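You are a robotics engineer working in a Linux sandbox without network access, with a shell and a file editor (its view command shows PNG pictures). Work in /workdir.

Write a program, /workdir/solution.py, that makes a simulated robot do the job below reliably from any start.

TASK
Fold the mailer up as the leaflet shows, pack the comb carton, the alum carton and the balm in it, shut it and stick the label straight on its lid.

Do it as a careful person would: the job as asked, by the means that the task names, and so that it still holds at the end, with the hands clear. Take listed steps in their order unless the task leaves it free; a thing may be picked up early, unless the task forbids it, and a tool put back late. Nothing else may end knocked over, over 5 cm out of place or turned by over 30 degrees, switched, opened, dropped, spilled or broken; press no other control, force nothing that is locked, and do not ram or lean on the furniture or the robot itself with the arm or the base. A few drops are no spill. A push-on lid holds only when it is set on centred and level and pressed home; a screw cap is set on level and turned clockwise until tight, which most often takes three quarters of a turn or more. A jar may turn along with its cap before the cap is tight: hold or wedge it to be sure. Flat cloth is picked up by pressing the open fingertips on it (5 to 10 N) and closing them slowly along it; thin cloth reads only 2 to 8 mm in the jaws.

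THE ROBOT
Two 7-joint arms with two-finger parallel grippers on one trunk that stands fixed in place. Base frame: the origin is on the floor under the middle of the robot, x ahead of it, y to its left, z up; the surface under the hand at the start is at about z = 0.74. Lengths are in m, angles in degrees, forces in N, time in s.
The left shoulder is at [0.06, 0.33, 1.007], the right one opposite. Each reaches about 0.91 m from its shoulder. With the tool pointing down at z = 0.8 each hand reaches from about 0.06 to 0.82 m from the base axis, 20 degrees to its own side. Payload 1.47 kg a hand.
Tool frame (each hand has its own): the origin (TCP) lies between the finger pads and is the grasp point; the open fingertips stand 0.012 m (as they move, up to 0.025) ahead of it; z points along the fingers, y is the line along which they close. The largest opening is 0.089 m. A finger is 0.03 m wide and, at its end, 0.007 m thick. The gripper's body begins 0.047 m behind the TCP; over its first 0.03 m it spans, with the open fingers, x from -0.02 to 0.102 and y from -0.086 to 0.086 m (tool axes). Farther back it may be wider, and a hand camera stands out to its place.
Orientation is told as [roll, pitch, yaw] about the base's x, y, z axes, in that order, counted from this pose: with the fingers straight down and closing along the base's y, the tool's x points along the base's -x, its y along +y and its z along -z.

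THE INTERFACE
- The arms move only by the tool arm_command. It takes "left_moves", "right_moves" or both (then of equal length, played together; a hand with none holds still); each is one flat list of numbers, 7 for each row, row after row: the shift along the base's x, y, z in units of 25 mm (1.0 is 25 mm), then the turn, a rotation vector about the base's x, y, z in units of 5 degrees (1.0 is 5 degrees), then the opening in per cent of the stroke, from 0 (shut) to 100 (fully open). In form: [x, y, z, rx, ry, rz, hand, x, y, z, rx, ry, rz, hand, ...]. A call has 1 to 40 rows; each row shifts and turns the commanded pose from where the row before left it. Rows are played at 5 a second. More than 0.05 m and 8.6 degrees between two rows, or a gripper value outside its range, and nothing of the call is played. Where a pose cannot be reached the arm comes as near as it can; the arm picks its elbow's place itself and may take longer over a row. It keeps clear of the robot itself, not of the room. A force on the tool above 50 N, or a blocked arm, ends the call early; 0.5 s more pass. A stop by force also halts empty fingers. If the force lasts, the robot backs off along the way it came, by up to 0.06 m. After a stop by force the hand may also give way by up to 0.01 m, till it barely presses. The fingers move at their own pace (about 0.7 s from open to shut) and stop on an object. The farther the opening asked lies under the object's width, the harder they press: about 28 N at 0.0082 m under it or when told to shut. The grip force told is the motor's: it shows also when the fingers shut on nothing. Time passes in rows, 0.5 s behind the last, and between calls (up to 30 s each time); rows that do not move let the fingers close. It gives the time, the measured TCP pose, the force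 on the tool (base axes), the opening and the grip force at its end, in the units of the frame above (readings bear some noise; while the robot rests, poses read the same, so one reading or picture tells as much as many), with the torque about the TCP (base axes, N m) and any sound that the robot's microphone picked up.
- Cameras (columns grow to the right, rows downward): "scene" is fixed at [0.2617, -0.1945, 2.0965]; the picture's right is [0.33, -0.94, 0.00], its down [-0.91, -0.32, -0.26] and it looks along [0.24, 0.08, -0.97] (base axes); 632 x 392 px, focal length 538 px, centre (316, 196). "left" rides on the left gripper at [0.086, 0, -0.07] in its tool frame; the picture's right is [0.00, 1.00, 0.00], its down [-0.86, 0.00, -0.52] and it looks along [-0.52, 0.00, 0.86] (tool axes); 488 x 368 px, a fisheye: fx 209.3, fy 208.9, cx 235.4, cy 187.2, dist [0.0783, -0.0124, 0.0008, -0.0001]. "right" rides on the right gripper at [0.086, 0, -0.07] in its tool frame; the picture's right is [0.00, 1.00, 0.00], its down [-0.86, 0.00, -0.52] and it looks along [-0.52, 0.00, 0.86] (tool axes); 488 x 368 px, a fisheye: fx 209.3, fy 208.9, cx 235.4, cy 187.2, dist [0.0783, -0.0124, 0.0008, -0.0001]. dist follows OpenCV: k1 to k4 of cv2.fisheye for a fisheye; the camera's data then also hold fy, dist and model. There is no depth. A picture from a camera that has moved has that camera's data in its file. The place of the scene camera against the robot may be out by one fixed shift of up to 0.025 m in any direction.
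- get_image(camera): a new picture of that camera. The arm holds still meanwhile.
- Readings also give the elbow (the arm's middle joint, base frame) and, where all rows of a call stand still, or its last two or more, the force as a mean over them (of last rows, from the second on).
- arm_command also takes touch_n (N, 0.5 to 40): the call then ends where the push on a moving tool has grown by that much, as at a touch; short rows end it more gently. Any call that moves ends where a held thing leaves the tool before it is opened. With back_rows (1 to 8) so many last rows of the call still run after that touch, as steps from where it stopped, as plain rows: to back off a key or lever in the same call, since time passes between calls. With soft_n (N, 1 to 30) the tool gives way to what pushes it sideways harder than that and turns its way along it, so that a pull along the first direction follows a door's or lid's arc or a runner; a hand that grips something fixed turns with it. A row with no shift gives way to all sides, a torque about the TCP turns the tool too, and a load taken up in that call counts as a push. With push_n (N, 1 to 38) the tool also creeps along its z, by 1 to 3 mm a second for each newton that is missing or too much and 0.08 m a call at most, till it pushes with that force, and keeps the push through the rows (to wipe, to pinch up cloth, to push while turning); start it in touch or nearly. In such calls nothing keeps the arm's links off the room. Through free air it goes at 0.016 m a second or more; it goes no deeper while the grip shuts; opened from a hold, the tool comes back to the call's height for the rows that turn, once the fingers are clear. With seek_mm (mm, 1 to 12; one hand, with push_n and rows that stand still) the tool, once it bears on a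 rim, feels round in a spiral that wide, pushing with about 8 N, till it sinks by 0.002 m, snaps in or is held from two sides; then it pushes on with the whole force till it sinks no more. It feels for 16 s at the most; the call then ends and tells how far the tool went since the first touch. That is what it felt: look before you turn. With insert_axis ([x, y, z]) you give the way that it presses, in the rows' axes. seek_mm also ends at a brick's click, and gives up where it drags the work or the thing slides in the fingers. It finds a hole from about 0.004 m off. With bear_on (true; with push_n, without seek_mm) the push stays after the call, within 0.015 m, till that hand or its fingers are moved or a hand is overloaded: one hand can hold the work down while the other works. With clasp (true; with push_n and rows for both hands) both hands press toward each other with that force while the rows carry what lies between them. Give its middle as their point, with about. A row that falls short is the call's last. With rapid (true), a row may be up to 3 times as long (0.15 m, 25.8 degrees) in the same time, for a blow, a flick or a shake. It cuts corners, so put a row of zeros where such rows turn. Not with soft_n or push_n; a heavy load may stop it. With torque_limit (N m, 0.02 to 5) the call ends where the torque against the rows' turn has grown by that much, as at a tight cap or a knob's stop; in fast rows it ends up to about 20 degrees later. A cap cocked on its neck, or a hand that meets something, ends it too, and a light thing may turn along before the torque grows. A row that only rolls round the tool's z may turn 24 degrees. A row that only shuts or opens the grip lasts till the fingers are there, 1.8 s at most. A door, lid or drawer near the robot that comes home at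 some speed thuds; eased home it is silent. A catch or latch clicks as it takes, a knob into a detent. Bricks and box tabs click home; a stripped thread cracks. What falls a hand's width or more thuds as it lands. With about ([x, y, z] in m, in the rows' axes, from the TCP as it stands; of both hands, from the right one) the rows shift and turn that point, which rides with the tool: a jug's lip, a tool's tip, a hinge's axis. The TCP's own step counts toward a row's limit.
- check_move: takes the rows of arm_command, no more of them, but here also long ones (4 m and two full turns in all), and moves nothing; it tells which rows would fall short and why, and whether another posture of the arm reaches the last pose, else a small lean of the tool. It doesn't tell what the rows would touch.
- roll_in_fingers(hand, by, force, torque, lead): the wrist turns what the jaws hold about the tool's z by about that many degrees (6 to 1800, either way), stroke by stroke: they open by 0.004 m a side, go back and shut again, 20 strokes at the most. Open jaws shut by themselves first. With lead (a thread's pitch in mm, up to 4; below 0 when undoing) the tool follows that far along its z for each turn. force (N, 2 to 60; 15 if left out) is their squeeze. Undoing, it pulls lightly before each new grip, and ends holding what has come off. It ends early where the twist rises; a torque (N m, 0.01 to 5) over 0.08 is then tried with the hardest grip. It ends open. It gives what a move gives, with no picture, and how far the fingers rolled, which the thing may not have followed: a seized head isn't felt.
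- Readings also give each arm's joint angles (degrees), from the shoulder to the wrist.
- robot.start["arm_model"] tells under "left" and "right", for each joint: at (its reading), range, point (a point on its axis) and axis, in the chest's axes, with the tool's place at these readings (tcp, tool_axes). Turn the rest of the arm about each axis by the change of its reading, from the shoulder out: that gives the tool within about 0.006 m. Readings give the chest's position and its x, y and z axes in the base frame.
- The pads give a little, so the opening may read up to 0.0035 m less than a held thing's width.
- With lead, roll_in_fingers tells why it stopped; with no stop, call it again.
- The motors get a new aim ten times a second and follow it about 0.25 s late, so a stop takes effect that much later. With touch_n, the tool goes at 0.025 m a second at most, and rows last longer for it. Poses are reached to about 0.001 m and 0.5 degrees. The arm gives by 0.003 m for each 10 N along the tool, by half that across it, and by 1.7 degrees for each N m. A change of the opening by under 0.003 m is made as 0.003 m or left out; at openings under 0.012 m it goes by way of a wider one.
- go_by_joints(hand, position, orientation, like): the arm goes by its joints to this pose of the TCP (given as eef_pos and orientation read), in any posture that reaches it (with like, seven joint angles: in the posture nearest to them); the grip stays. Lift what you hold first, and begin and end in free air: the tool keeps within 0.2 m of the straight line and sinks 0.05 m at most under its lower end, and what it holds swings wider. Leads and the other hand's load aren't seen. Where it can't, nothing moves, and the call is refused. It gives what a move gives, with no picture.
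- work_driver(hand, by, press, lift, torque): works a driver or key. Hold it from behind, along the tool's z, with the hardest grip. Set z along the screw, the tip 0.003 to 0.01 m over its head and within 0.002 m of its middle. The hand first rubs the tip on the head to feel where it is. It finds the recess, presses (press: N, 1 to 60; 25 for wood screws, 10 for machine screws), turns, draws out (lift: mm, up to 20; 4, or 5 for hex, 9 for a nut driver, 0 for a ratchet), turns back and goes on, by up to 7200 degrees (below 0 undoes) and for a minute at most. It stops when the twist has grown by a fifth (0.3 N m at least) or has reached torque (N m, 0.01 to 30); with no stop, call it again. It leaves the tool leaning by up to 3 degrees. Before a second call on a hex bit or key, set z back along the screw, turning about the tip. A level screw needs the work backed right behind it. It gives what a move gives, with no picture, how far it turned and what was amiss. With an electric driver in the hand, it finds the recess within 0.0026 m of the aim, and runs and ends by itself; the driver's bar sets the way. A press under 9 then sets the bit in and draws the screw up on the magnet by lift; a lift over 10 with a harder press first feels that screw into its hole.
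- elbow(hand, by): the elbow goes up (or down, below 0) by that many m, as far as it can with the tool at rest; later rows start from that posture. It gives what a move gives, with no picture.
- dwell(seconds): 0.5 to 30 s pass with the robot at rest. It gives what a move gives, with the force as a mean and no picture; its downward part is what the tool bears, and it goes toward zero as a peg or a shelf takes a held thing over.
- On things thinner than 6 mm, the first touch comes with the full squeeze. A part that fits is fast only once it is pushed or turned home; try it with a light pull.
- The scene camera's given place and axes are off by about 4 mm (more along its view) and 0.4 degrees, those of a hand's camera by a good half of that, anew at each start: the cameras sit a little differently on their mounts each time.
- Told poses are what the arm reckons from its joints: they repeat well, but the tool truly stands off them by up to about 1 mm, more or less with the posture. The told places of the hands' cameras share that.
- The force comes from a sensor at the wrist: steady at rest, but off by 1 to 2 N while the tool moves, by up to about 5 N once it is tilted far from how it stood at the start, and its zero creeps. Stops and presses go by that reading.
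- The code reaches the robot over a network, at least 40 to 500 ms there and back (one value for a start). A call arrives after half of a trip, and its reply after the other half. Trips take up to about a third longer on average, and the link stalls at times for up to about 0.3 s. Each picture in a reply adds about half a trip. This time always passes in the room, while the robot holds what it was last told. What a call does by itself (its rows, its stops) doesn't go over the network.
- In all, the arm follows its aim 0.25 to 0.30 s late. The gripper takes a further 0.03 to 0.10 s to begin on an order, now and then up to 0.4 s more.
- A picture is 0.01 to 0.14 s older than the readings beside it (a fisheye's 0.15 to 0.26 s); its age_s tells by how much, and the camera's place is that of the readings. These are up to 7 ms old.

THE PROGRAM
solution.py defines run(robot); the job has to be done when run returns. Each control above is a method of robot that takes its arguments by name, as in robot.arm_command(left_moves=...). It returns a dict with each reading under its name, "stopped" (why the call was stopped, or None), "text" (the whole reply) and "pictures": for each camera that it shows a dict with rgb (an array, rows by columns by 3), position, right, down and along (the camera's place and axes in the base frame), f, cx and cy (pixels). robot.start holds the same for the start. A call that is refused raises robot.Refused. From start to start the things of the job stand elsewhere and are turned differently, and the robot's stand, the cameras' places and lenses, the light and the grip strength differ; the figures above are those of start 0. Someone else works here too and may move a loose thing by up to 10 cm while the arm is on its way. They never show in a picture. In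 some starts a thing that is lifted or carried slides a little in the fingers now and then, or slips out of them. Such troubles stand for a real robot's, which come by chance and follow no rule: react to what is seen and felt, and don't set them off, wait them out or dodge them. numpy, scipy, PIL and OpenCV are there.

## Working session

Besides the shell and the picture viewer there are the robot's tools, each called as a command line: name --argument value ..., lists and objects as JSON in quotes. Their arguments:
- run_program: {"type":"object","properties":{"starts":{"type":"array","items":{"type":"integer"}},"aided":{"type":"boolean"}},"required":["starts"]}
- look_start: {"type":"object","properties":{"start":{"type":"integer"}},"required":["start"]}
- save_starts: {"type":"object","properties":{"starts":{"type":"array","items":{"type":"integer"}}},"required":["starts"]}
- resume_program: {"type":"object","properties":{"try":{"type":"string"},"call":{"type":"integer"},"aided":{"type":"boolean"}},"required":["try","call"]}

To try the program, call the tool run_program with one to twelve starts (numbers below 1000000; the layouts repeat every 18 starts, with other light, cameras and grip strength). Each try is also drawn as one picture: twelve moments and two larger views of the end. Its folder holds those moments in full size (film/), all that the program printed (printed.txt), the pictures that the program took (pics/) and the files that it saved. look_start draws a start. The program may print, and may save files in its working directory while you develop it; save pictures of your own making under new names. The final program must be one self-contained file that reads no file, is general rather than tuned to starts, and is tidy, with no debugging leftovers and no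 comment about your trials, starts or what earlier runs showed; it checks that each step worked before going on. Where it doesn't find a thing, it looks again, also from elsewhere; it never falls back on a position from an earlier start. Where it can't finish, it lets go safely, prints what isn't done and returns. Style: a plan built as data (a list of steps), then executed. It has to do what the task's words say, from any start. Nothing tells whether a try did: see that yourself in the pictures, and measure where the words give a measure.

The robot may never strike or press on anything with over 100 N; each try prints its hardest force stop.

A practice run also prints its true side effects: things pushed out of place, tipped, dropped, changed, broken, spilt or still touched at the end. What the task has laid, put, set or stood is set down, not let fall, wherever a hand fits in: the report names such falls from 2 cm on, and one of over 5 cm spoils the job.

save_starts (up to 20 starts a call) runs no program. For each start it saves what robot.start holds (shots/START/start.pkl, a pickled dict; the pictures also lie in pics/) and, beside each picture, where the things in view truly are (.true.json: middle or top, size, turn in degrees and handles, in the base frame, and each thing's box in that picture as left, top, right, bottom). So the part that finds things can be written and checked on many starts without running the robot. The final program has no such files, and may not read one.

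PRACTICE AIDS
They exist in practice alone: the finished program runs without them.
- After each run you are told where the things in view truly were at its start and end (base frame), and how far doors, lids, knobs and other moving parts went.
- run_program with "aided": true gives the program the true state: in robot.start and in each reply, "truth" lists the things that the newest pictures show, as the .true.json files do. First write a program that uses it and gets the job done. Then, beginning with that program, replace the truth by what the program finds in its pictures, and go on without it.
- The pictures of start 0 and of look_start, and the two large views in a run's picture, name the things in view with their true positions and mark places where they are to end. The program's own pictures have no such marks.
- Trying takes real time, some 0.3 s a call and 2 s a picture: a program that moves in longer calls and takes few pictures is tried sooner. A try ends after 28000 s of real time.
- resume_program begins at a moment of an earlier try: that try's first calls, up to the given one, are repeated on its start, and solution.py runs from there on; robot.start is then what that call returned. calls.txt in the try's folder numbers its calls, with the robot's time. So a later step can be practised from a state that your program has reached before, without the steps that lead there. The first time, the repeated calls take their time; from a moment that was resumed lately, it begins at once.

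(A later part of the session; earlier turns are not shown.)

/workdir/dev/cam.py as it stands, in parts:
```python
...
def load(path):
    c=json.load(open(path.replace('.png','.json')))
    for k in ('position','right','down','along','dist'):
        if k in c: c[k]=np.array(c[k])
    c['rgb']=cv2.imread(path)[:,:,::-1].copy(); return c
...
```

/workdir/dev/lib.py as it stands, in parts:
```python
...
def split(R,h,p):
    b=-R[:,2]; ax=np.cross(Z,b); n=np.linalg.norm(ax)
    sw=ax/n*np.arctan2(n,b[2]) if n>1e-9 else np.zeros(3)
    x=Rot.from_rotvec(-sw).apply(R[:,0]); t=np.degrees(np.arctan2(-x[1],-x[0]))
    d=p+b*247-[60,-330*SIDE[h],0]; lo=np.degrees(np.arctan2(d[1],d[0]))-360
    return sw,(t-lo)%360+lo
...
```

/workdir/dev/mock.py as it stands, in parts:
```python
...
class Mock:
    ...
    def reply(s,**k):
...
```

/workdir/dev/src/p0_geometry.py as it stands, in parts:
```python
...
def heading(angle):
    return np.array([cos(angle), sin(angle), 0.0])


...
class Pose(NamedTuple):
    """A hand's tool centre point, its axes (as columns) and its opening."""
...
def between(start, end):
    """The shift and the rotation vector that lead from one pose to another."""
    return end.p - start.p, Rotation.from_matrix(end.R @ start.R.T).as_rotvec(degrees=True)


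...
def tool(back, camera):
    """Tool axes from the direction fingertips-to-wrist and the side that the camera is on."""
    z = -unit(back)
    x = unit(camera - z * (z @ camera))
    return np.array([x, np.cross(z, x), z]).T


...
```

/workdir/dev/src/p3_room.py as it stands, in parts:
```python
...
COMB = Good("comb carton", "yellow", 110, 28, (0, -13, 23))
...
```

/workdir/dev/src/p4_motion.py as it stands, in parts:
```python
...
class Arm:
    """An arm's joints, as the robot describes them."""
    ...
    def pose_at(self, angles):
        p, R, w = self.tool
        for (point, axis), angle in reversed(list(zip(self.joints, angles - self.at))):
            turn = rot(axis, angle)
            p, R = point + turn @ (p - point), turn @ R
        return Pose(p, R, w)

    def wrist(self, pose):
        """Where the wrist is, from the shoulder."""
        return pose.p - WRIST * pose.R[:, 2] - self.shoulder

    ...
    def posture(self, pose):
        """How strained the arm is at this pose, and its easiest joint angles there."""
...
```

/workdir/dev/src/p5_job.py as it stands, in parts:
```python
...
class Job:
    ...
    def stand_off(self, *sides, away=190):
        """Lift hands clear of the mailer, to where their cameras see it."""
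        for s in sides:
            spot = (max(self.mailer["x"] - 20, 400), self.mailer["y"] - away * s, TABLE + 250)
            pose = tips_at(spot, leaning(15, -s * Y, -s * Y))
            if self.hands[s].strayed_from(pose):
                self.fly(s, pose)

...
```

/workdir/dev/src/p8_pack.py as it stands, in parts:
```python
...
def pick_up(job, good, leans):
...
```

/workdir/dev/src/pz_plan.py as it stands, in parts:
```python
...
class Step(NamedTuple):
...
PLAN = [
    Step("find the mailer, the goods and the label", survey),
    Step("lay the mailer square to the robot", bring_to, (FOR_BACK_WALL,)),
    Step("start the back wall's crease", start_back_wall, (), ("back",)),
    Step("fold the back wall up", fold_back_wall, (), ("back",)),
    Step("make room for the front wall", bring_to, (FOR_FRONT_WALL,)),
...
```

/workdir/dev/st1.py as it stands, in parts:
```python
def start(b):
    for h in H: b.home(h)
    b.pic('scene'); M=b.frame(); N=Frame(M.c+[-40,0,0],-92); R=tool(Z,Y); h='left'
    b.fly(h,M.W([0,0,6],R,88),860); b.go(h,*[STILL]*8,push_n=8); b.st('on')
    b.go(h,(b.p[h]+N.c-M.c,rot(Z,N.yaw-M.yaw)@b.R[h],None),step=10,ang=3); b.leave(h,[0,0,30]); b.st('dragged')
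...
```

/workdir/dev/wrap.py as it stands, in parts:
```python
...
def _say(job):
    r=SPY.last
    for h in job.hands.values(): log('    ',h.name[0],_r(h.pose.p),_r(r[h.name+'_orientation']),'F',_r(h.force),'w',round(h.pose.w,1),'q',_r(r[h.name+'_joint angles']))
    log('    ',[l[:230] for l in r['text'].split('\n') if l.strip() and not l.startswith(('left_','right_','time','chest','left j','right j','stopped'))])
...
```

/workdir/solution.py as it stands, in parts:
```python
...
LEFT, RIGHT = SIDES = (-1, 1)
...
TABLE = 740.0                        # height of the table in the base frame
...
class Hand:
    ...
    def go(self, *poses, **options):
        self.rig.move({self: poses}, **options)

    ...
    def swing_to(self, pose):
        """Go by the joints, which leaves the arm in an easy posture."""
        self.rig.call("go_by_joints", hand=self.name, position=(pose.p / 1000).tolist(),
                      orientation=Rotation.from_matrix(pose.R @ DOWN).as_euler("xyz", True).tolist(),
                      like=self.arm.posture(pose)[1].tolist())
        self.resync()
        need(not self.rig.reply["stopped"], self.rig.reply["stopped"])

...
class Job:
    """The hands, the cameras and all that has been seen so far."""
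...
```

View /workdir/runs/072_start71/film.png

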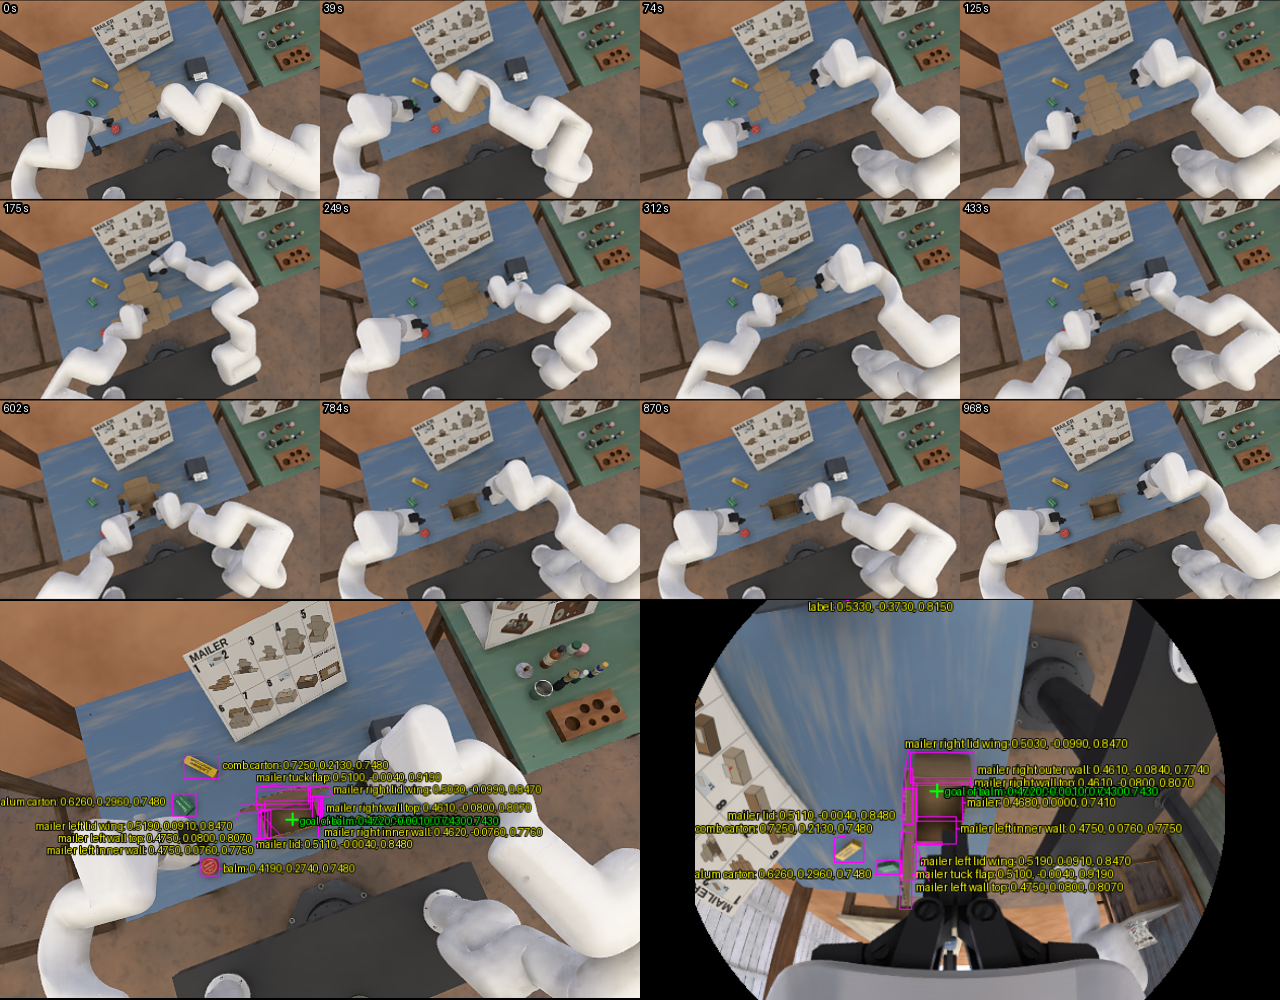

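```bash
cd /workdir/dev; cat src/p6_prepare.py; sed -n 14,112p src/p4_motion.py
```

```text
# ---------------------------------------------------------------- getting ready

class Station(NamedTuple):
    """What a stage of the work asks of the mailer's place, in the mailer's frame."""
    best_x: float
    room: list       # the outline that tall things must stay out of
    footing: list    # spots that need the table under them


FLOOR_CORNERS = [(u, v) for u in (-83, 83) for v in (-40, 40)]
FOR_BACK_WALL = Station(440, [(-225, -48), (-120, -112), (120, -112), (225, -48), (225, 48),
                              (135, 110), (200, 170), (200, 285), (-70, 285), (-225, 48)],
                        FLOOR_CORNERS)
FOR_FRONT_WALL = Station(480, [(-225, -48), (-120, -112), (0, -190), (130, -190), (225, -48),
                               (225, 48), (130, 150), (-130, 150), (-225, 48)],
                         FLOOR_CORNERS + [(32, -128)])
FOR_THE_REST = Station(465, [(-225, -48), (-170, -110), (170, -110), (250, -70), (250, 95),
                             (130, 200), (-130, 170), (-225, 48)], FLOOR_CORNERS)
STATIONS = (FOR_BACK_WALL, FOR_FRONT_WALL, FOR_THE_REST)
STEER_U = 186.0          # where the jaws straddle a flat inner wall to steer the mailer
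STEER_OPENING = 79.0     # the jaws just touch that wall, which is not to be squeezed


def at_places(places, spots):
    """Where spots of the mailer's frame lie for each (x, y, yaw) of the mailer."""
    x, y, yaw = np.moveaxis(np.asarray(places, float)[..., None], -2, 0)
    u, v = np.asarray(spots, float).T[:2]
    return np.stack([x + cos(yaw) * u - sin(yaw) * v, y + sin(yaw) * u + cos(yaw) * v], -1)


def drawback(room, station, places, margin):
    """How ill the places suit a station."""
    outline = np.linspace(station.room, np.roll(station.room, 1, 0), 12).reshape(-1, 2)
    cramped = margin - room.grid.at(room.clear, at_places(places, outline)).min(-1)
    overhang = margin - room.grid.at(room.inside, at_places(places, station.footing)).min(-1)
    x, y, yaw = np.transpose(places)
    return (10 * (cramped.clip(0) + overhang.clip(0) + (abs(wrap(yaw - SQUARE)) - 2).clip(0))
            + np.hypot(x - station.best_x, 0.6 * y))


def best_place(room, station):
    places = np.array([(x, y, SQUARE) for x in range(280, 600, 5) for y in range(-60, 220, 5)])
    return places[drawback(room, station, places, 14).argmin()]


def routes_between(start, goal):
    """Series of places that lead from one to the other by way of various detours."""
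    routes, turn = [], wrap(goal[2] - start[2])
    for turn in [turn, turn - 360 * np.sign(turn)][:1 + (abs(turn) > 140)]:
        end = np.array([*goal[:2], start[2] + turn])
        for shift in 20 * (np.indices((11, 11)).reshape(2, -1).T - 5):
            via = (start + end)[:2] / 2 + shift
            for parts in ((0.5, 0.5), (0, 1)):
                stops = [start, *([*via, start[2] + part * turn] for part in parts), end]
                routes.append(np.vstack([np.linspace(*leg, 8) for leg in zip(stops, stops[1:])]))
    return np.array(routes)


def plan_steering(job, goal):
    """The side to steer by, where that hand's camera points (along u), and the route."""
    room, routes, plans = job.room, routes_between(job.place, goal), []
    steps = np.diff(routes, axis=1)
    rightward = steps[..., 0] * cos(routes[:, 1:, 2]) + steps[..., 1] * sin(routes[:, 1:, 2])

    def lack(margin, distances, spots):
        return (margin - room.grid.at(distances, at_places(routes, spots)).min(-1)).clip(0).sum(-1)

    rim = job.box.local(MAILER.points(job.mailer))[::12]
    common = (np.linalg.norm(steps, axis=2).sum(1)
              + 10 * (lack(18, room.clear, rim) + lack(70, room.inside, [(0, 0)])))
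    for s, hand in job.hands.items():
        arms = at_places(routes, [(s * STEER_U, 0)])[:, :, 0] - hand.arm.shoulder[:2]
        stretch = (abs(np.linalg.norm(arms, axis=2) - 470) - 200).clip(0).sum(1)
        for camera in SIDES:
            twist = abs(wrap(routes[..., 2] + 90 * (1 - camera) - bearing(arms.T).T))
            body = [(s * STEER_U + camera * x, y) for x, y in ((0, 86), (0, -86), (-25, 0), (105, 0))]
            cost = (common + 3 * (s * rightward).clip(0).sum(1) + 20 * (camera != s)
                    + 20 * (stretch + (twist - 150).clip(0).sum(1) + lack(15, room.clear, body))
                    + 20 * lack(15, room.inside, [(s * STEER_U, v) for v in (-45, 45)]))
            plans.append((cost.min(), s, camera, routes[cost.argmin()]))
    return min(plans, key=lambda plan: plan[0])[1:]


def survey(job):
    """Find everything, and calibrate the hand cameras on the flat mailer."""
    for s, hand in job.hands.items():
        hand.swing_to(Pose(np.array([460, -290 * s, TABLE + 290]), tool(Z, X), 0))
        hand.grip(0)
    wide = job.photograph()
    job.mailer = search(MAILER, dict(x=440, y=40, yaw=SQUARE), wide, 280, 180, 14)
    close = []
    for s, hand in job.hands.items():
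        middle = np.array([np.clip(job.mailer["x"], 420, 500), job.mailer["y"], TABLE])
        for twist, out in ((85, 20), (0, 60), (-110, 70)):
            toward = heading(s * twist)
            job.fly(s, tips_at(middle + (0, -s * out, 200), leaning(8, toward, toward)))
            close += job.photograph(s)
        job.stand_off(s)
    close += job.photograph()
    job.mailer = fit(MAILER, job.mailer, close, dict(x=20, y=20, yaw=10))
    job.mailer = fit(MAILER, job.mailer, close, dict(x=20, y=20, yaw=10),
                     list(job.cameras.values()), reaches=(6, 4, 3, 2, 2))
    for view in close:
        confirmed, denied = agreement(MAILER, job.mailer, [view])
        need(confirmed > 10 * denied, "the mailer was not seen lying flat and still")
    job.feeder = find_feeder(wide[1:], 460, -330, 240) or seek_feeder(job)
    job.room = Room(wide + close, job.mailer, job.feeder)
    for good in GOODS:
        job.goods[good] = find_good(good, wide + close, job.room) or seek(job, good)


def seek_feeder(job):
    """Look for the label from several places above the table."""
    for x, y, twist in ((420, -300, -60), (560, -330, 0), (360, -330, 100), (450, -150, 90)):
        job.fly(RIGHT, tips_at((x, y, TABLE + 260), tool(Z, heading(twist))))
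        frame = find_feeder(job.photograph(RIGHT), x, y, 240)
        if frame:
            return frame
    raise Trouble("the label is nowhere to be seen")


def steer(job, s, camera, route):
    """Slide the mailer along the route, the jaws of hand s loosely astride its flat side."""
    hand, start = job.hands[s], job.box

    def astride(z, w):
        return job.box(tips_at((s * STEER_U, 0, z), tool(Z, camera * X), w))

    across = (s * (at_places(route, [(s * STEER_U, 0)])[:, 0, 1] - job.mailer["y"])).max()
    job.stand_off(-s, away=max(190, 270 + across))
    job.fly(s, astride(70, FULL_OPENING))
    job.look()
    need(np.linalg.norm(job.box.origin - start.origin) < 15, "the mailer has been moved")
    hand.go(astride(10, FULL_OPENING), astride(1, FULL_OPENING))
    hand.holds = "astride"
    hand.bear(3)
    sink = fingers_ahead(STEER_OPENING) - fingers_ahead(FULL_OPENING)
    hand.go(*[hand.aim.plus(sink * Z).opened(STEER_OPENING)] * 3)
    hand.bear(4)
    for places in (route, route[-1:], route[-1:]):
        grasp = job.box.relative(hand.aim)
        hand.go(*(Frame(*place)(grasp) for place in places), step=14, turn=3.5, touch_n=24)
        blocked, yaw = job.rig.reply["stopped"], bearing((hand.aim.R @ grasp.R.T)[:, 0])
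        job.mailer.update(zip("xy", hand.aim.p - rot(Z, yaw) @ grasp.p), yaw=yaw)
        job.look()
        tr('steered', _r(job.box.local(hand.tips()), 1))
        miss = job.place - route[-1]
        if blocked or np.linalg.norm(miss[:2]) < 5 and abs(wrap(miss[2])) < 1.5:
            break
    job.let_go(s)


def bring_to(job, station):
    """Make sure that the mailer lies where the next stage has room."""
    goal = best_place(job.room, station)
    for tolerance in (12, 20, 30, 40, 50):
        if drawback(job.room, station, job.place, 8) < drawback(job.room, station, goal, 8) + tolerance:
            return clear_the_way(job, [job.place])
        s, camera, route = plan_steering(job, goal)
        clear_the_way(job, route)
        steer(job, s, camera, route)
        job.look()
    raise Trouble("the mailer does not follow the fingers")


def clear_the_way(job, route):
    """Set aside the goods that lie where the mailer and the fingers will pass."""
    room = job.room
    aside = room.grid.distance_from([
        *at_places(route, job.box.local(MAILER.points(job.mailer))[::6]),
        *(at_places(best_place(room, station), station.room) for station in STATIONS)])
    job.sight_goods()
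    for good in GOODS:
        if room.grid.at(aside, good.top(job.goods[good])).min() < 5:
            set_aside(job, good, aside)




class Arm:
    """An arm's joints, as the robot describes them."""

    def __init__(self, model, chest):
        self.at, self.limits = np.array(model["at"]), np.transpose(model["range"])
        self.joints = list(zip(1000 * np.add(chest, model["point"]), model["axis"]))
        self.tool = Pose(1000 * np.add(chest, model["tcp"]), np.transpose(model["tool_axes"]), 0)
        self.shoulder = self.joints[0][0]

    def pose_at(self, angles):
        p, R, w = self.tool
        for (point, axis), angle in reversed(list(zip(self.joints, angles - self.at))):
            turn = rot(axis, angle)
            p, R = point + turn @ (p - point), turn @ R
        return Pose(p, R, w)

    def wrist(self, pose):
        """Where the wrist is, from the shoulder."""
        return pose.p - WRIST * pose.R[:, 2] - self.shoulder

    def direction(self, pose):
        return bearing(self.wrist(pose))

    def unfolded(self, pose):
        """The pose, moved outward if the arm cannot fold up that tightly."""
        level, height = np.linalg.norm(self.wrist(pose)[:2]), self.wrist(pose)[2]
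        lacking = np.sqrt(max(0, FOLDED ** 2 - height ** 2)) - level
        return pose.plus(max(0, lacking) * heading(self.direction(pose)))

    def posture(self, pose):
        """How strained the arm is at this pose, and its easiest joint angles there."""
        easy = np.array([self.direction(pose) * self.joints[0][1][2], 10, 0, 110, 0, 60, 0])
        limits = self.limits + [[10], [-10]]
        limits[1, 3] = ELBOW_MAX

        def errors(angles):
            shift, spin = between(self.pose_at(angles), pose)
            return [*shift, *4 * spin, *(angles - easy) * [8, 1, 8, 1, 2, 2, 1] / 200]

        tries = [least_squares(errors, np.clip([*easy[:6], roll], *limits), bounds=limits, ftol=1e-3)
                 for roll in (-120, 0, 120)]
        best = min(tries, key=lambda result: result.cost)
        return np.linalg.norm(best.fun), best.x


class Rig:
    """The robot's two arms, and the latest of each of its readings."""

    def __init__(self, robot):
        self.robot, self.reply = robot, robot.start
        self.hands = [Hand(self, side) for side in SIDES]
        self.clicks = 0    # how many have been heard

    def call(self, control, **arguments):
        try:
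            reply = getattr(self.robot, control)(**arguments)
        except self.robot.Refused as refusal:
            raise Trouble(f"{control} was refused: {refusal}") from refusal
        self.reply = {**self.reply, **reply}
        self.clicks += "click" in str(reply.get("heard"))

    def move(self, paths, step=40.0, turn=8.0, **options):
        """Take each hand through its list of poses in straight rows, and see that they arrive."""
        waypoints = [[hand.aim for hand in paths]]
        for goals in zip(*paths.values()):
            legs = [(aim, goal, between(aim, goal)) for aim, goal in zip(waypoints[-1], goals)]
            count = max(1, *(int(np.ceil(max(np.linalg.norm(shift) / step,
                                             np.linalg.norm(spin) / turn)))
                             for _, _, (shift, spin) in legs))
            waypoints += [[Pose(aim.p + part * shift, turned(part * spin) @ aim.R, goal.w)
                           for aim, goal, (shift, spin) in legs]
                          for part in np.arange(1, count + 1) / count]
        del waypoints[0]
        while waypoints:
            del waypoints[:self.play(dict(zip(paths, zip(*waypoints[:40]))), options)]

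    def play(self, paths, options):
        """Play one row for each pose; tell how many of them are done with (None: the whole move)."""
        self.call("arm_command", **options, **{
            f"{hand.name}_moves": np.ravel([row(*leg) for leg in zip((hand.aim, *path), path)]).tolist()
            for hand, path in paths.items()})
        stop, text = self.reply["stopped"] or "", self.reply["text"]
        astray = "out of reach" in text and any(hand.strayed_from(path[-1]) for hand, path in paths.items())
        holders = {hand: [hand.aim] for hand in self.hands if hand.holds and hand not in paths}
        for hand, path in paths.items():
            hand.aim = path[-1]
        if stop or astray or "push_n" in options:
            for hand in self.hands if stop else paths:
                hand.resync()
        parted, touched = "left the tool" in stop, "as was asked" in stop
        need(not (parted and any(hand.carries for hand in self.hands)), "the load slipped from the fingers")
        need(parted or touched or not stop, stop)
        need(stop or not astray, "a hand fell short of its pose")
        if stop and holders:    # a stop takes the push off both hands
            self.move(holders)
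        return int(re.search(r"row (\d+)", stop)[1]) if parted else None if touched else len(path)
```

```bash
cd /workdir/runs/072_start71; tail -32 calls.txt | tr '\n' ';'; ls pics | tail -24 | grep png | tr '\n' ' '; python - <<'E'
import json,glob,numpy as np
for f in sorted(glob.glob('pics/*left.json'),key=lambda p:int(p.split('/')[-1].split('_')[0]))[-6:]:
    c=json.load(open(f)); r,d,a=[np.array(c[k]) for k in('right','down','along')]
    zt=-0.52*d+0.86*a; xt=-0.86*d-0.52*a; zt/=np.linalg.norm(zt); xt/=np.linalg.norm(xt)
    print(f,np.round(1000*(np.array(c['position'])-0.086*xt+0.07*zt)),np.round(zt,2),np.round(xt,2))
E
cd /workdir/dev; cat > s/t.py <<'E'
from dv import *
S=pickle.load(open('/workdir/shots/17/start.pkl','rb')) if glob.glob('/workdir/shots/17/start.pkl') else None
a=Arm(S['arm_model']['left'],S['chest position']); print(a.shoulder,[np.round(j[0]) for j in a.joints],a.limits)
for r in range(600,740,10):
    p=Pose(a.shoulder*(1,1,0)+r*heading(-10)+760*Z,tool(Z,heading(43)),0); c,q=a.posture(p); print(r,round(c,2),np.round(q),np.round(between(a.pose_at(q),p)[0],1),round(np.linalg.norm(a.wrist(p))))
E
./py s/t.py
```

```text
639 932.0 s arm_command;640 932.8 s arm_command;641 933.7 s arm_command;642 934.5 s arm_command;643 935.4 s arm_command;644 936.5 s dwell;645 936.6 s get_image;646 936.8 s get_image;647 939.1 s arm_command;648 942.1 s arm_command;649 943.5 s arm_command;650 945.4 s arm_command;651 946.5 s dwell;652 946.6 s get_image;653 948.9 s arm_command;654 950.1 s arm_command;655 951.2 s arm_command;656 953.0 s arm_command;657 956.2 s go_by_joints;658 957.6 s arm_command;659 958.4 s arm_command;660 959.5 s arm_command;661 961.3 s arm_command;662 962.6 s arm_command;663 963.9 s go_by_joints;664 964.7 s arm_command;665 965.8 s dwell;666 965.9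 s get_image;667 966.1 s get_image;668 967.6 s dwell;669 967.7 s get_image;670 967.9 s get_image;674_left.png 689_left.png 690_right.png 695_left.png 696_right.png 705_left.png 706_right.png 714_left.png 729_left.png 730_right.png 732_left.png 733_right.png pics/689_left.json [ 447.  199. 1013.] [-0.   -0.26 -0.97] [-0.    0.97 -0.26]
pics/695_left.json [ 447.  198. 1013.] [-0.   -0.26 -0.97] [-0.    0.97 -0.26]
pics/705_left.json [ 447.  199. 1014.] [-0.   -0.26 -0.97] [-0.    0.97 -0.26]
pics/714_left.json [716. 211. 833.] [ 0. -0. -1.] [0.72 0.7  0.  ]
pics/729_left.json [ 447.  197. 1013.] [-0.   -0.26 -0.97] [ 0.    0.97 -0.26]
pics/732_left.json [ 447.  197. 1013.] [-0.   -0.26 -0.97] [ 0.    0.97 -0.26]
[  59.9  330.  1007. ] [array([  60.,  330., 1007.]), array([  60.,  330., 1007.]), array([  31.,  465., 1265.]), array([  78.,  447., 1280.]), array([ 383.,  276., 1250.]), array([ 383.,  276., 1250.]), array([ 446.,  233., 1152.])] [[-175. -116. -175.   -3. -175.  -95. -175.]
 [ 175.  118.  175.  181.  175.  178.  175.]]
600 0.35 [10. 40. -0. 95.  0. 44. 53.] [ 0. -0. -0.] 600
610 0.35 [10. 42. -0. 92.  0. 46. 53.] [ 0. -0. -0.] 610
620 0.35 [10. 44. -0. 89.  0. 47. 53.] [ 0. -0. -0.] 620
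630 0.36 [10. 45. -0. 86.  0. 49. 53.] [ 0. -0. -0.] 630
640 0.37 [10. 47. -0. 82.  0. 50. 53.] [ 0. -0. -0.] 640
650 0.37 [10. 49. -0. 79.  0. 52. 53.] [ 0. -0. -0.] 650
660 0.39 [10. 52. -0. 75.  0. 54. 53.] [ 0. -0. -0.] 660
670 0.4 [10. 54. -0. 71.  0. 55. 53.] [ 0. -0. -0.] 670
680 0.42 [10. 56. -0. 66.  0. 58. 53.] [ 0. -0. -0.] 680
690 0.44 [10. 59. -0. 61.  0. 60. 53.] [ 0. -0. -0.] 690
700 0.46 [10. 63. -0. 55.  0. 63. 53.] [ 0. -0. -0.] 700
710 0.5 [10. 66. -0. 48.  0. 66. 53.] [ 0. -0. -0.] 710
720 0.56 [10. 72. -0. 37.  0. 71. 53.] [ 0. -0. -0.] 720
730 3.51 [10. 80. -0. 23.  0. 77. 53.] [ 2.3 -0.4 -0. ] 730
```

```bash
cd /workdir/runs/072_start71; ls pics | grep "^[67].*png" | tr '\n' ' '; python - <<'E'
import json,glob,numpy as np,cv2
I=[]
for f in sorted(glob.glob('pics/*left.json'),key=lambda p:int(p.split('/')[-1].split('_')[0]))[-26:]:
    c=json.load(open(f)); r,d,a=[np.array(c[k]) for k in('right','down','along')]
    zt=-0.52*d+0.86*a; xt=-0.86*d-0.52*a; zt/=np.linalg.norm(zt); xt/=np.linalg.norm(xt)
    p=1000*(np.array(c['position'])-0.086*xt+0.07*zt)
    if p[0]>600: print(f,np.round(p),np.round(zt,2),np.round(xt,2)); I.append(cv2.imread(f.replace('.json','.png')))
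cv2.imwrite('/tmp/a.png',cv2.resize(np.hstack([I[0],I[-1]]),None,fx=1.5,fy=1.5))
E
sed -n '555,600p' calls.txt | tr '\n' ';'; ls film
```

```text
610_left.png 611_right.png 616_left.png 617_right.png 626_left.png 627_right.png 635_left.png 650_left.png 651_right.png 656_left.png 657_right.png 665_left.png 666_right.png 674_left.png 689_left.png 690_right.png 695_left.png 696_right.png 705_left.png 706_right.png 714_left.png 729_left.png 730_right.png 732_left.png 733_right.png pics/556_left.json [716. 215. 834.] [-0. -0. -1.] [ 0.72  0.69 -0.  ]
pics/595_left.json [716. 212. 834.] [-0.   -0.01 -1.  ] [ 0.73  0.69 -0.01]
pics/635_left.json [716. 212. 834.] [ 0.   -0.01 -1.  ] [ 0.72  0.7  -0.  ]
pics/674_left.json [716. 212. 833.] [-0.   -0.01 -1.  ] [ 0.71  0.7  -0.01]
pics/714_left.json [716. 211. 833.] [ 0. -0. -1.] [0.72 0.7  0.  ]
555 827.5 s dwell;556 827.5 s get_image;557 827.8 s get_image;558 830.7 s arm_command;559 832.9 s go_by_joints;560 834.4 s arm_command;561 835.5 s dwell;562 835.6 s get_image;563 835.8 s get_image;564 837.7 s arm_command;565 838.5 s arm_command;566 839.4 s arm_command;567 840.2 s arm_command;568 841.1 s arm_command;569 841.9 s arm_command;570 842.8 s arm_command;571 843.9 s dwell;572 844.0 s get_image;573 844.2 s get_image;574 847.8 s arm_command;575 850.7 s arm_command;576 852.2 s arm_command;577 854.1 s arm_command;578 855.2 s dwell;579 855.3 s get_image;580 858.0 s arm_command;581 859.2 s arm_command;582 860.5 s arm_command;583 863.0 s arm_command;584 866.9 s go_by_joints;585 868.2 s arm_command;586 869.9 s arm_command;587 870.9 s arm_command;588 872.0 s arm_command;589 873.2 s arm_command;590 874.7 s go_by_joints;591 875.5 s arm_command;592 876.6 s dwell;593 876.7 s get_image;594 876.9 s get_image;595 879.2 s arm_command;596 880.6 s go_by_joints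;597 882.0 s arm_command;598 883.1 s dwell;599 883.2 s get_image;600 883.4 s get_image;00_0s.png
01_39s.png
02_74s.png
03_125s.png
04_175s.png
05_249s.png
06_312s.png
07_433s.png
08_602s.png
09_784s.png
10_870s.png
11_968s.png
```

View /tmp/a.png

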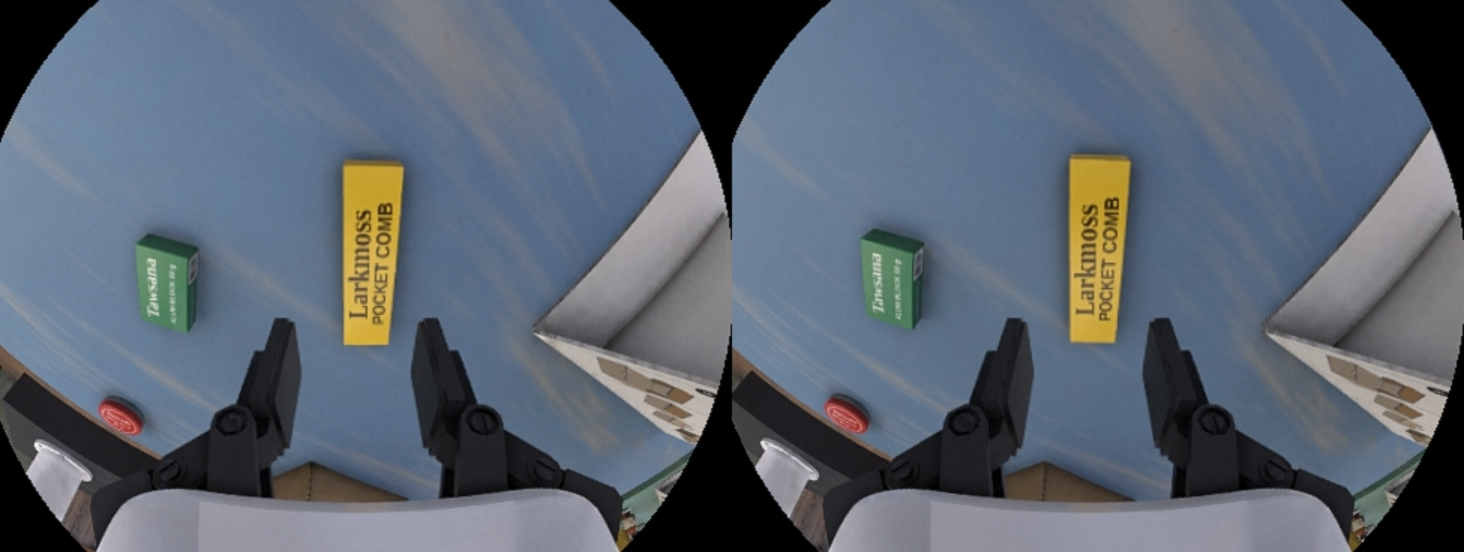

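```bash
cd /workdir/dev; python - <<'E'
src=open('old/final_072.py').read()
src+='''

def run(robot):
    job = Job(robot); hand = job.hands[LEFT]
    print(robot.start["chest position"], hand.arm.shoulder)
    for s, h in job.hands.items():
        h.swing_to(Pose(np.array([460, -290 * s, TABLE + 290]), tool(Z, X), 0))
    for y, z in ((213, 900), (213, 850), (400, 850)):
      for x in (690, 710, 725, 745):
        pose = Pose(np.array([x, y, z * 1.0]), tool(Z, heading(43)), 0)
        try:
            hand.go(pose)
        except Trouble as t:
            print("trouble", t)
        print(x, y, z, np.round(hand.pose.p, 1), round(np.linalg.norm(hand.arm.wrist(hand.pose))), job.rig.reply["left_joint angles"], [l[:200] for l in job.rig.reply["text"].split("\\n") if "reach" in l])
'''
open('/workdir/solution.py','w').write(src)
E
```

```text
(no output)
```

run_program --starts '[71]' --aided true

```text
start 71: the program ran to its end; ended at 24 s after 14 calls; force stops 0; side effects: none; picture: runs/073_start71/film.png
truly, at the start (base frame, m): mailer middle [0.523, 0.006, 0.741], turned -84.0 degrees; comb carton middle [0.725, 0.213, 0.748], turned 43.0 degrees; mailer inside top [0.527, 0.006, 0.743], turned -84.0 degrees; alum carton middle [0.626, 0.296, 0.748], turned 26.0 degrees; balm middle [0.421, 0.208, 0.748], turned -79.0 degrees; label middle [0.533, -0.373, 0.815], turned -97.0 degrees; mailer left inner wall middle [0.505, 0.192, 0.741], turned to -0.0 degrees (shut 90.0, open 0.0); mailer left wall top middle [0.508, 0.157, 0.741], turned to -0.0 degrees (shut 90.0, open 0.0); mailer left front ear middle [0.44, 0.097, 0.741], turned to -0.0 degrees (shut 90.0, open 0.0); mailer left outer wall middle [0.512, 0.121, 0.741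], turned to -0.0 degrees (shut 90.0, open 0.0); mailer right front ear middle [0.459, -0.1, 0.741], turned to -0.0 degrees (shut 90.0, open 0.0); mailer front wall middle [0.448, -0.002, 0.741], turned to 0.0 degrees (shut 90.0, open 0.0); mailer right outer wall middle [0.535, -0.11, 0.741], turned to -0.0 degrees (shut 90.0, open 0.0); mailer left back ear middle [0.587, 0.111, 0.741], turned to 0.0 degrees (shut 90.0, open 0.0); mailer right wall top middle [0.539, -0.145, 0.741], turned to -0.0 degrees (shut 90.0, open 0.0); mailer right inner wall middle [0.542, -0.18, 0.741], turned to -0.0 degrees (shut 90.0, open 0.0)
truly, at the end (base frame, m): mailer middle [0.523, 0.006, 0.741], turned -84.0 degrees; comb carton middle [0.725, 0.213, 0.748], turned 43.0 degrees; mailer inside top [0.527, 0.006, 0.743], turned -84.0 degrees; alum carton middle [0.626, 0.296, 0.748], turned 26.0 degrees; balm middle [0.421, 0.208, 0.748], turned -79.0 degrees; label middle [0.533, -0.373, 0.815], turned -97.0 degrees; label feeder middle [0.594, -0.38, 0.777], turned -97.0 degrees; mailer left lid wing middle [0.662, 0.115, 0.741], turned to 0.0 degrees (shut 90.0, open 0.0); mailer right inner wall middle [0.542, -0.18, 0.741], turned to -0.0 degrees (shut 90.0, open 0.0); mailer right wall top middle [0.539, -0.145, 0.741], turned to -0.0 degrees (shut 90.0, open 0.0); mailer left inner wall middle [0.505, 0.192, 0.741], turned to -0.0 degrees (shut 90.0, open 0.0); mailer right front ear middle [0.459, -0.1, 0.741], turned to -0.0 degrees (shut 90.0, open 0.0); mailer left back ear middle [0.587, 0.111, 0.741], turned to 0.0 degrees (shut 90.0, open 0.0); mailer right outer wall middle [0.535, -0.11, 0.741], turned to -0.0 degrees (shut 90.0, open 0.0); mailer left wall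 top middle [0.508, 0.157, 0.741], turned to -0.0 degrees (shut 90.0, open 0.0); mailer left outer wall middle [0.512, 0.121, 0.741], turned to -0.0 degrees (shut 90.0, open 0.0)
truly, parts that move: mailer left inner wall turns from 90 (shut) to 0 (open) degrees: -0 at the start, -0 to -0 on the way, -0 at the end; mailer left wall top turns from 90 (shut) to 0 (open) degrees: -0 at the start, -0 to -0 on the way, -0 at the end; mailer left front ear turns from 90 (shut) to 0 (open) degrees: -0 at the start, -0 to -0 on the way, -0 at the end; mailer left outer wall turns from 90 (shut) to 0 (open) degrees: -0 at the start, -0 to -0 on the way, -0 at the end; mailer right front ear turns from 90 (shut) to 0 (open) degrees: -0 at the start, -0 to -0 on the way, -0 at the end; mailer front wall turns from 90 (shut) to 0 (open) degrees: 0 at the start, 0 to 0 on the way, 0 at the end; mailer right outer wall turns from 90 (shut) to 0 (open) degrees: -0 at the start, -0 to -0 on the way, -0 at the end; mailer left back ear turns from 90 (shut) to 0 (open) degrees: 0 at the start, 0 to 0 on the way, 0 at the end
[0.0, -0.0, 1.0069] [  60.   330.  1006.9]
690 213 900 [690.2 213.  900.2] 655 [10.5, 37.0, 0.0, 76.0, 0.0, 66.8, 53.6] []
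710 213 900 [710.2 213.3 900. ] 674 [10.2, 41.9, -0.1, 68.0, 0.1, 69.8, 53.2] []
725 213 900 [725.2 213.1 900.6] 688 [10.0, 46.2, -0.1, 60.6, 0.1, 72.9, 53.0] []
745 213 900 [745.8 213.1 901.1] 708 [9.7, 53.7, -0.2, 47.6, 0.2, 78.4, 52.7] []
690 213 850 [691.1 212.8 850.3] 647 [10.7, 39.9, -0.2, 79.6, 0.2, 60.2, 53.5] []
710 213 850 [710.9 212.8 851.7] 666 [10.4, 44.4, -0.3, 71.9, 0.3, 63.4, 53.1] []
725 213 850 [724.9 212.8 851.6] 680 [10.2, 48.0, -0.3, 65.5, 0.3, 66.1, 52.9] []
745 213 850 [745.5 212.6 851.2] 701 [9.9, 54.5, -0.4, 54.2, 0.4, 71.0, 52.6] []
690 400 850 [690.5 399.  849.9] 640 [-4.3, 38.4, -2.6, 82.3, 2.0, 59.1, 35.6] []
710 400 850 [710.5 400.  850.8] 659 [-4.4, 42.8, -2.6, 74.7, 2.1, 62.2, 35.8] []
725 400 850 [725.6 399.6 851.1] 674 [-4.4, 46.5, -2.5, 68.3, 2.1, 65.0, 36.0] []
745 400 850 [745.4 400.4 850.1] 694 [-4.6, 52.4, -2.5, 58.2, 2.2, 69.2, 36.3] []
```

```bash
cd /workdir/dev; sed -n '/    def crossing/,/    def fly/p' src/p4_motion.py; sed -n '/^def find_good/,/^def /p' src/p*.py; sed -n '/^class Camera/,/^class View/p' src/p2_vision.py; cat /workdir/runs/072_start71/pics/714_left.json; cat /workdir/runs/072_start71/pics/000_left.json
```

```text
    def crossing(self, goal):
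        """Poses that lead straight to the goal, with the wrist turning the way it can."""
        (lean0, twist0), (lean1, twist1) = map(self.lean_and_twist, (self.aim, goal))
        return [Pose(self.aim.p + part * (goal.p - self.aim.p),
                     turned(lean0 + part * (lean1 - lean0))
                     @ tool(Z, heading(twist0 + part * (twist1 - twist0))), goal.w)
                for part in np.linspace(0, 1, int(abs(twist1 - twist0) / 30) + 2)[1:]]

    def swing_to(self, pose):
        """Go by the joints, which leaves the arm in an easy posture."""
        self.rig.call("go_by_joints", hand=self.name, position=(pose.p / 1000).tolist(),
                      orientation=Rotation.from_matrix(pose.R @ DOWN).as_euler("xyz", True).tolist(),
                      like=self.arm.posture(pose)[1].tolist())
        self.resync()
        need(not self.rig.reply["stopped"], self.rig.reply["stopped"])

    def fly(self, goal, height):
def find_good(good, views, room):
    """The frame of a good, its x along its length, from the view that shows most of it."""
    grid, found = Grid(550, 100, 400, 600, 2), []
    on_table = room.grid.at(room.inside, grid.xy) > 0
    for view, image in zip(views, grid.seen(views, good.colour, GOOD_HEIGHT - 3)):
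        for blob in grid.blobs(grid.closed((image > 0.5) & on_table, 6))[:3]:
            (x, y), (a, b), angle = cv2.minAreaRect(grid.xy[blob].astype(np.float32))
            misfit = abs(max(a, b) - good.length) + abs(min(a, b) - good.width)
            if min(a, b) > good.width - 8 and max(a, b) > good.length - 10 and misfit < 45:
                far = np.linalg.norm(view.eye - (x, y, TABLE))
                found.append((misfit + far / 30, Frame(x, y, angle + 90 * (b > a))))
    return min(found, key=lambda entry: entry[0])[1] if found else None


def find_label(views, near, radius, turn, z):
class Camera:
    """What is learned about a camera: its colour gains and how it sits on its mount."""

    def __init__(self, rgb):
        pixels = cv2.blur(rgb, (5, 5))[::3, ::3].reshape(-1, 3).astype(float)
        pixels = pixels[pixels.sum(1) > 200]
        warmth = (pixels[:, 0] - pixels[:, 2]) / pixels.sum(1)
        table = np.median(pixels[warmth < np.percentile(warmth, 5) + 0.04], axis=0)
        self.gains = (TABLE_COLOUR / table).astype(np.float32)
        self.mount = np.zeros(6)    # shift and turn, in the camera's own axes


class View:
{"position": [0.7771, 0.2711, 0.903], "right": [0.6959, -0.7181, 0.004], "down": [-0.6164, -0.5944, 0.5164], "along": [-0.3685, -0.3618, -0.8563], "f": 209.3, "cx": 235.4, "cy": 187.2, "fy": 208.9, "dist": [0.0783, -0.0124, 0.0008, -0.0001], "model": "fisheye", "age_s": 0.202}{"position": [0.3296, 0.2026, 1.1215], "right": [0.0004, 1.0, -0.0004], "down": [0.8559, -0.0001, 0.5171], "along": [0.5171, -0.0005, -0.8559], "f": 209.3, "cx": 235.4, "cy": 187.2, "fy": 208.9, "dist": [0.0783, -0.0124, 0.0008, -0.0001], "model": "fisheye", "age_s": 0.204}
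```

```bash
cd /workdir/dev; cat > s/e3.py <<'E'
def _probe(job):
    job.stand_off(*SIDES)
    log('comb est', _r(job.goods[COMB].origin,1), job.goods[COMB].yaw, [_r(c.mount,2) for c in job.cameras.values()])
    global VERB
    VERB=2
    hand=job.hands[LEFT]
    try:
        pick_up(job, COMB, [0])
    except Trouble as t:
        log('trouble',t)
    log('comb est', _r(job.goods[COMB].origin,1), job.goods[COMB].yaw, _r(hand.pose.p,1), _r(hand.aim.p,1))
    _say(job)
PLAN[1:]=[Step('probe',_probe)]
E
./mk exp=s/e3.py tries=1
```

```text
(no output)
```

run_program --starts '[71]' --aided true

```text
start 71: the program ran to its end; ended at 68 s after 47 calls; force stops 0; side effects: comb carton is still touched; picture: runs/074_start71/film.png
truly, at the start (base frame, m): mailer middle [0.523, 0.006, 0.741], turned -84.0 degrees; comb carton middle [0.725, 0.213, 0.748], turned 43.0 degrees; mailer inside top [0.527, 0.006, 0.743], turned -84.0 degrees; alum carton middle [0.626, 0.296, 0.748], turned 26.0 degrees; balm middle [0.421, 0.208, 0.748], turned -79.0 degrees; label middle [0.533, -0.373, 0.815], turned -97.0 degrees; mailer left inner wall middle [0.505, 0.192, 0.741], turned to -0.0 degrees (shut 90.0, open 0.0); mailer left wall top middle [0.508, 0.157, 0.741], turned to -0.0 degrees (shut 90.0, open 0.0); mailer left front ear middle [0.44, 0.097, 0.741], turned to -0.0 degrees (shut 90.0, open 0.0); mailer left outer wall middle [0.512, 0.121, 0.741], turned to -0.0 degrees (shut 90.0, open 0.0); mailer right front ear middle [0.459, -0.1, 0.741], turned to -0.0 degrees (shut 90.0, open 0.0); mailer front wall middle [0.448, -0.002, 0.741], turned to 0.0 degrees (shut 90.0, open 0.0); mailer right outer wall middle [0.535,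 -0.11, 0.741], turned to -0.0 degrees (shut 90.0, open 0.0); mailer left back ear middle [0.587, 0.111, 0.741], turned to 0.0 degrees (shut 90.0, open 0.0); mailer right wall top middle [0.539, -0.145, 0.741], turned to -0.0 degrees (shut 90.0, open 0.0); mailer right inner wall middle [0.542, -0.18, 0.741], turned to -0.0 degrees (shut 90.0, open 0.0)
truly, at the end (base frame, m): mailer middle [0.523, 0.006, 0.741], turned -84.0 degrees; comb carton middle [0.725, 0.213, 0.78], turned 43.0 degrees; mailer inside top [0.527, 0.006, 0.743], turned -84.0 degrees; alum carton middle [0.626, 0.296, 0.748], turned 26.0 degrees; balm middle [0.421, 0.208, 0.748], turned -79.0 degrees; label middle [0.533, -0.373, 0.815], turned -97.0 degrees; mailer left lid wing middle [0.662, 0.115, 0.741], turned to 0.0 degrees (shut 90.0, open 0.0); mailer left back ear middle [0.587, 0.111, 0.741], turned to 0.0 degrees (shut 90.0, open 0.0); mailer tuck flap middle [0.743, 0.028, 0.741], turned to -0.0 degrees (shut 90.0, open 0.0); mailer lid middle [0.673, 0.021, 0.741], turned to -0.0 degrees (shut 90.0, open 0.0); mailer left inner wall middle [0.505, 0.192, 0.741], turned to -0.0 degrees (shut 90.0, open 0.0); mailer left wall top middle [0.508, 0.157, 0.741], turned to -0.0 degrees (shut 90.0, open 0.0); mailer left outer wall middle [0.512, 0.121, 0.741], turned to -0.0 degrees (shut 90.0, open 0.0); mailer back wall middle [0.599, 0.013, 0.741], turned to -0.0 degrees (shut 90.0, open 0.0); mailer right inner wall middle [0.542, -0.18, 0.741], turned to -0.0 degrees (shut 90.0, open 0.0); mailer right wall top middle [0.539, -0.145, 0.741], turned to -0.0 degrees (shut 90.0, open 0.0)
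truly, parts that move: mailer left inner wall turns from 90 (shut) to 0 (open) degrees: -0 at the start, -0 to -0 on the way, -0 at the end; mailer left wall top turns from 90 (shut) to 0 (open) degrees: -0 at the start, -0 to -0 on the way, -0 at the end; mailer left front ear turns from 90 (shut) to 0 (open) degrees: -0 at the start, -0 to -0 on the way, -0 at the end; mailer left outer wall turns from 90 (shut) to 0 (open) degrees: -0 at the start, -0 to -0 on the way, -0 at the end; mailer right front ear turns from 90 (shut) to 0 (open) degrees: -0 at the start, -0 to -0 on the way, -0 at the end; mailer front wall turns from 90 (shut) to 0 (open) degrees: 0 at the start, 0 to 0 on the way, 0 at the end; mailer right outer wall turns from 90 (shut) to 0 (open) degrees: -0 at the start, -0 to -0 on the way, -0 at the end; mailer left back ear turns from 90 (shut) to 0 (open) degrees: 0 at the start, 0 to 0 on the way, 0 at the end
```

```bash
cd /workdir/runs; cat 074_start71/log.txt | cut -c1-260; tail -16 074_start71/calls.txt | tr '\n' ';'; echo; sed -n '515,555p' 072_start71/calls.txt | tr '\n' ';'; cat 074_start71/pics/*left.json | tail -c 330
```

```text
  found label [0,1,0]
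  38 <0 survey @0 [523,6,-84] err [-0.2,-0.0,-0.3]
  mounts [0.69,0.31,-0.5,-0.15,0.35,-0.05] [-1.6,-0.38,2.43,-0.04,-0.03,0.09] stations [440,0] [490,0] [465,0]
comb est [723.4,215.3,740.0] 43.2642936706543 ['[0.69,0.31,-0.5,-0.15,0.35,-0.05]', '[-1.6,-0.38,2.43,-0.04,-0.03,0.09]']
    40 l[-189.2,220.2,70.5]F[0,0,0] r[180.4,-36.9,249.0]F[0,0,0]  
  found comb [-1,-1,0]
  found alum [1,-1,1]
  found balm None
    43 l[-185.6,221.9,24.6]F[0,0,1] r[180.3,-37.2,249.4]F[0,0,0]  
    44 l[-184.9,221.6,9.1]F[0,0,1] r[180.3,-37.1,249.3]F[0,0,0] {'touch_n': 10} 
    45 l[-185.1,221.8,8.3]F[0,-1,0] r[180.3,-37.1,249.3]F[0,0,0]  
    46 l[-185.2,221.7,8.1]F[0,-1,0] r[180.3,-37.1,249.3]F[0,0,0]  
    47 l[-185.5,220.9,40.8]F[0,0,0] r[180.3,-37.1,249.3]F[0,0,0]  
comb est [724.4,212.0,740.0] 43.02506637573242 [724.3,212.4,805.7] [724.4,212.0,806.3]
     l [724,212,806] [0,0,-137] F [0,0,0] w 27.6 q [10,51,0,68,0,61,53]
     r [504,-183,1013] [0,-15,90] F [0,0,0] w 0.0 q [10,-5,2,116,16,66,96]
     []
  47 <1 _probe @38 [523,6,-84] err [-0.2,-0.0,-0.3]
END 47 t 68 max err [0.2,0.0,0.3]
wall 05:14 05:16 cpu 13
32 47.4 s dwell;33 47.5 s get_image;34 49.5 s go_by_joints;35 50.3 s arm_command;36 51.4 s dwell;37 51.5 s get_image;38 51.7 s get_image;39 58.8 s go_by_joints;40 60.0 s arm_command;41 61.1 s dwell;42 61.2 s get_image;43 62.9 s arm_command;44 64.1 s arm_command;45 64.9 s arm_command;46 66.0 s arm_command;47 67.6 s arm_command;
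515 774.3 s arm_command;516 775.5 s arm_command;517 777.6 s go_by_joints;518 779.2 s arm_command;519 780.3 s dwell;520 780.4 s get_image;521 780.6 s get_image;522 782.8 s arm_command;523 784.2 s go_by_joints;524 785.6 s arm_command;525 786.7 s dwell;526 786.8 s get_image;527 787.0 s get_image;528 788.8 s arm_command;529 789.6 s arm_command;530 790.4 s arm_command;531 791.3 s arm_command;532 792.1 s arm_command;533 793.0 s arm_command;534 794.1 s dwell;535 794.2 s get_image;536 794.4 s get_image;537 796.7 s arm_command;538 800.4 s arm_command;539 802.6 s arm_command;540 805.3 s arm_command;541 806.4 s dwell;542 806.5 s get_image;543 809.7 s arm_command;544 810.9 s arm_command;545 812.0 s arm_command;546 814.6 s arm_command;547 817.7 s go_by_joints;548 819.2 s arm_command;549 820.1 s arm_command;550 821.1 s arm_command;551 822.2 s arm_command;552 823.4 s arm_command;553 825.5 s go_by_joints;554 826.4 s arm_command;555 827.5 s dwell;0008, -0.0001], "model": "fisheye", "age_s": 0.204}{"position": [0.7848, 0.2744, 0.9038], "right": [0.6853, -0.7282, 0.0012], "down": [-0.6234, -0.5859, 0.5177], "along": [-0.3763, -0.3556, -0.8555], "f": 209.3, "cx": 235.4, "cy": 187.2, "fy": 208.9, "dist": [0.0783, -0.0124, 0.0008, -0.0001], "model": "fisheye", "age_s": 0.198}
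```

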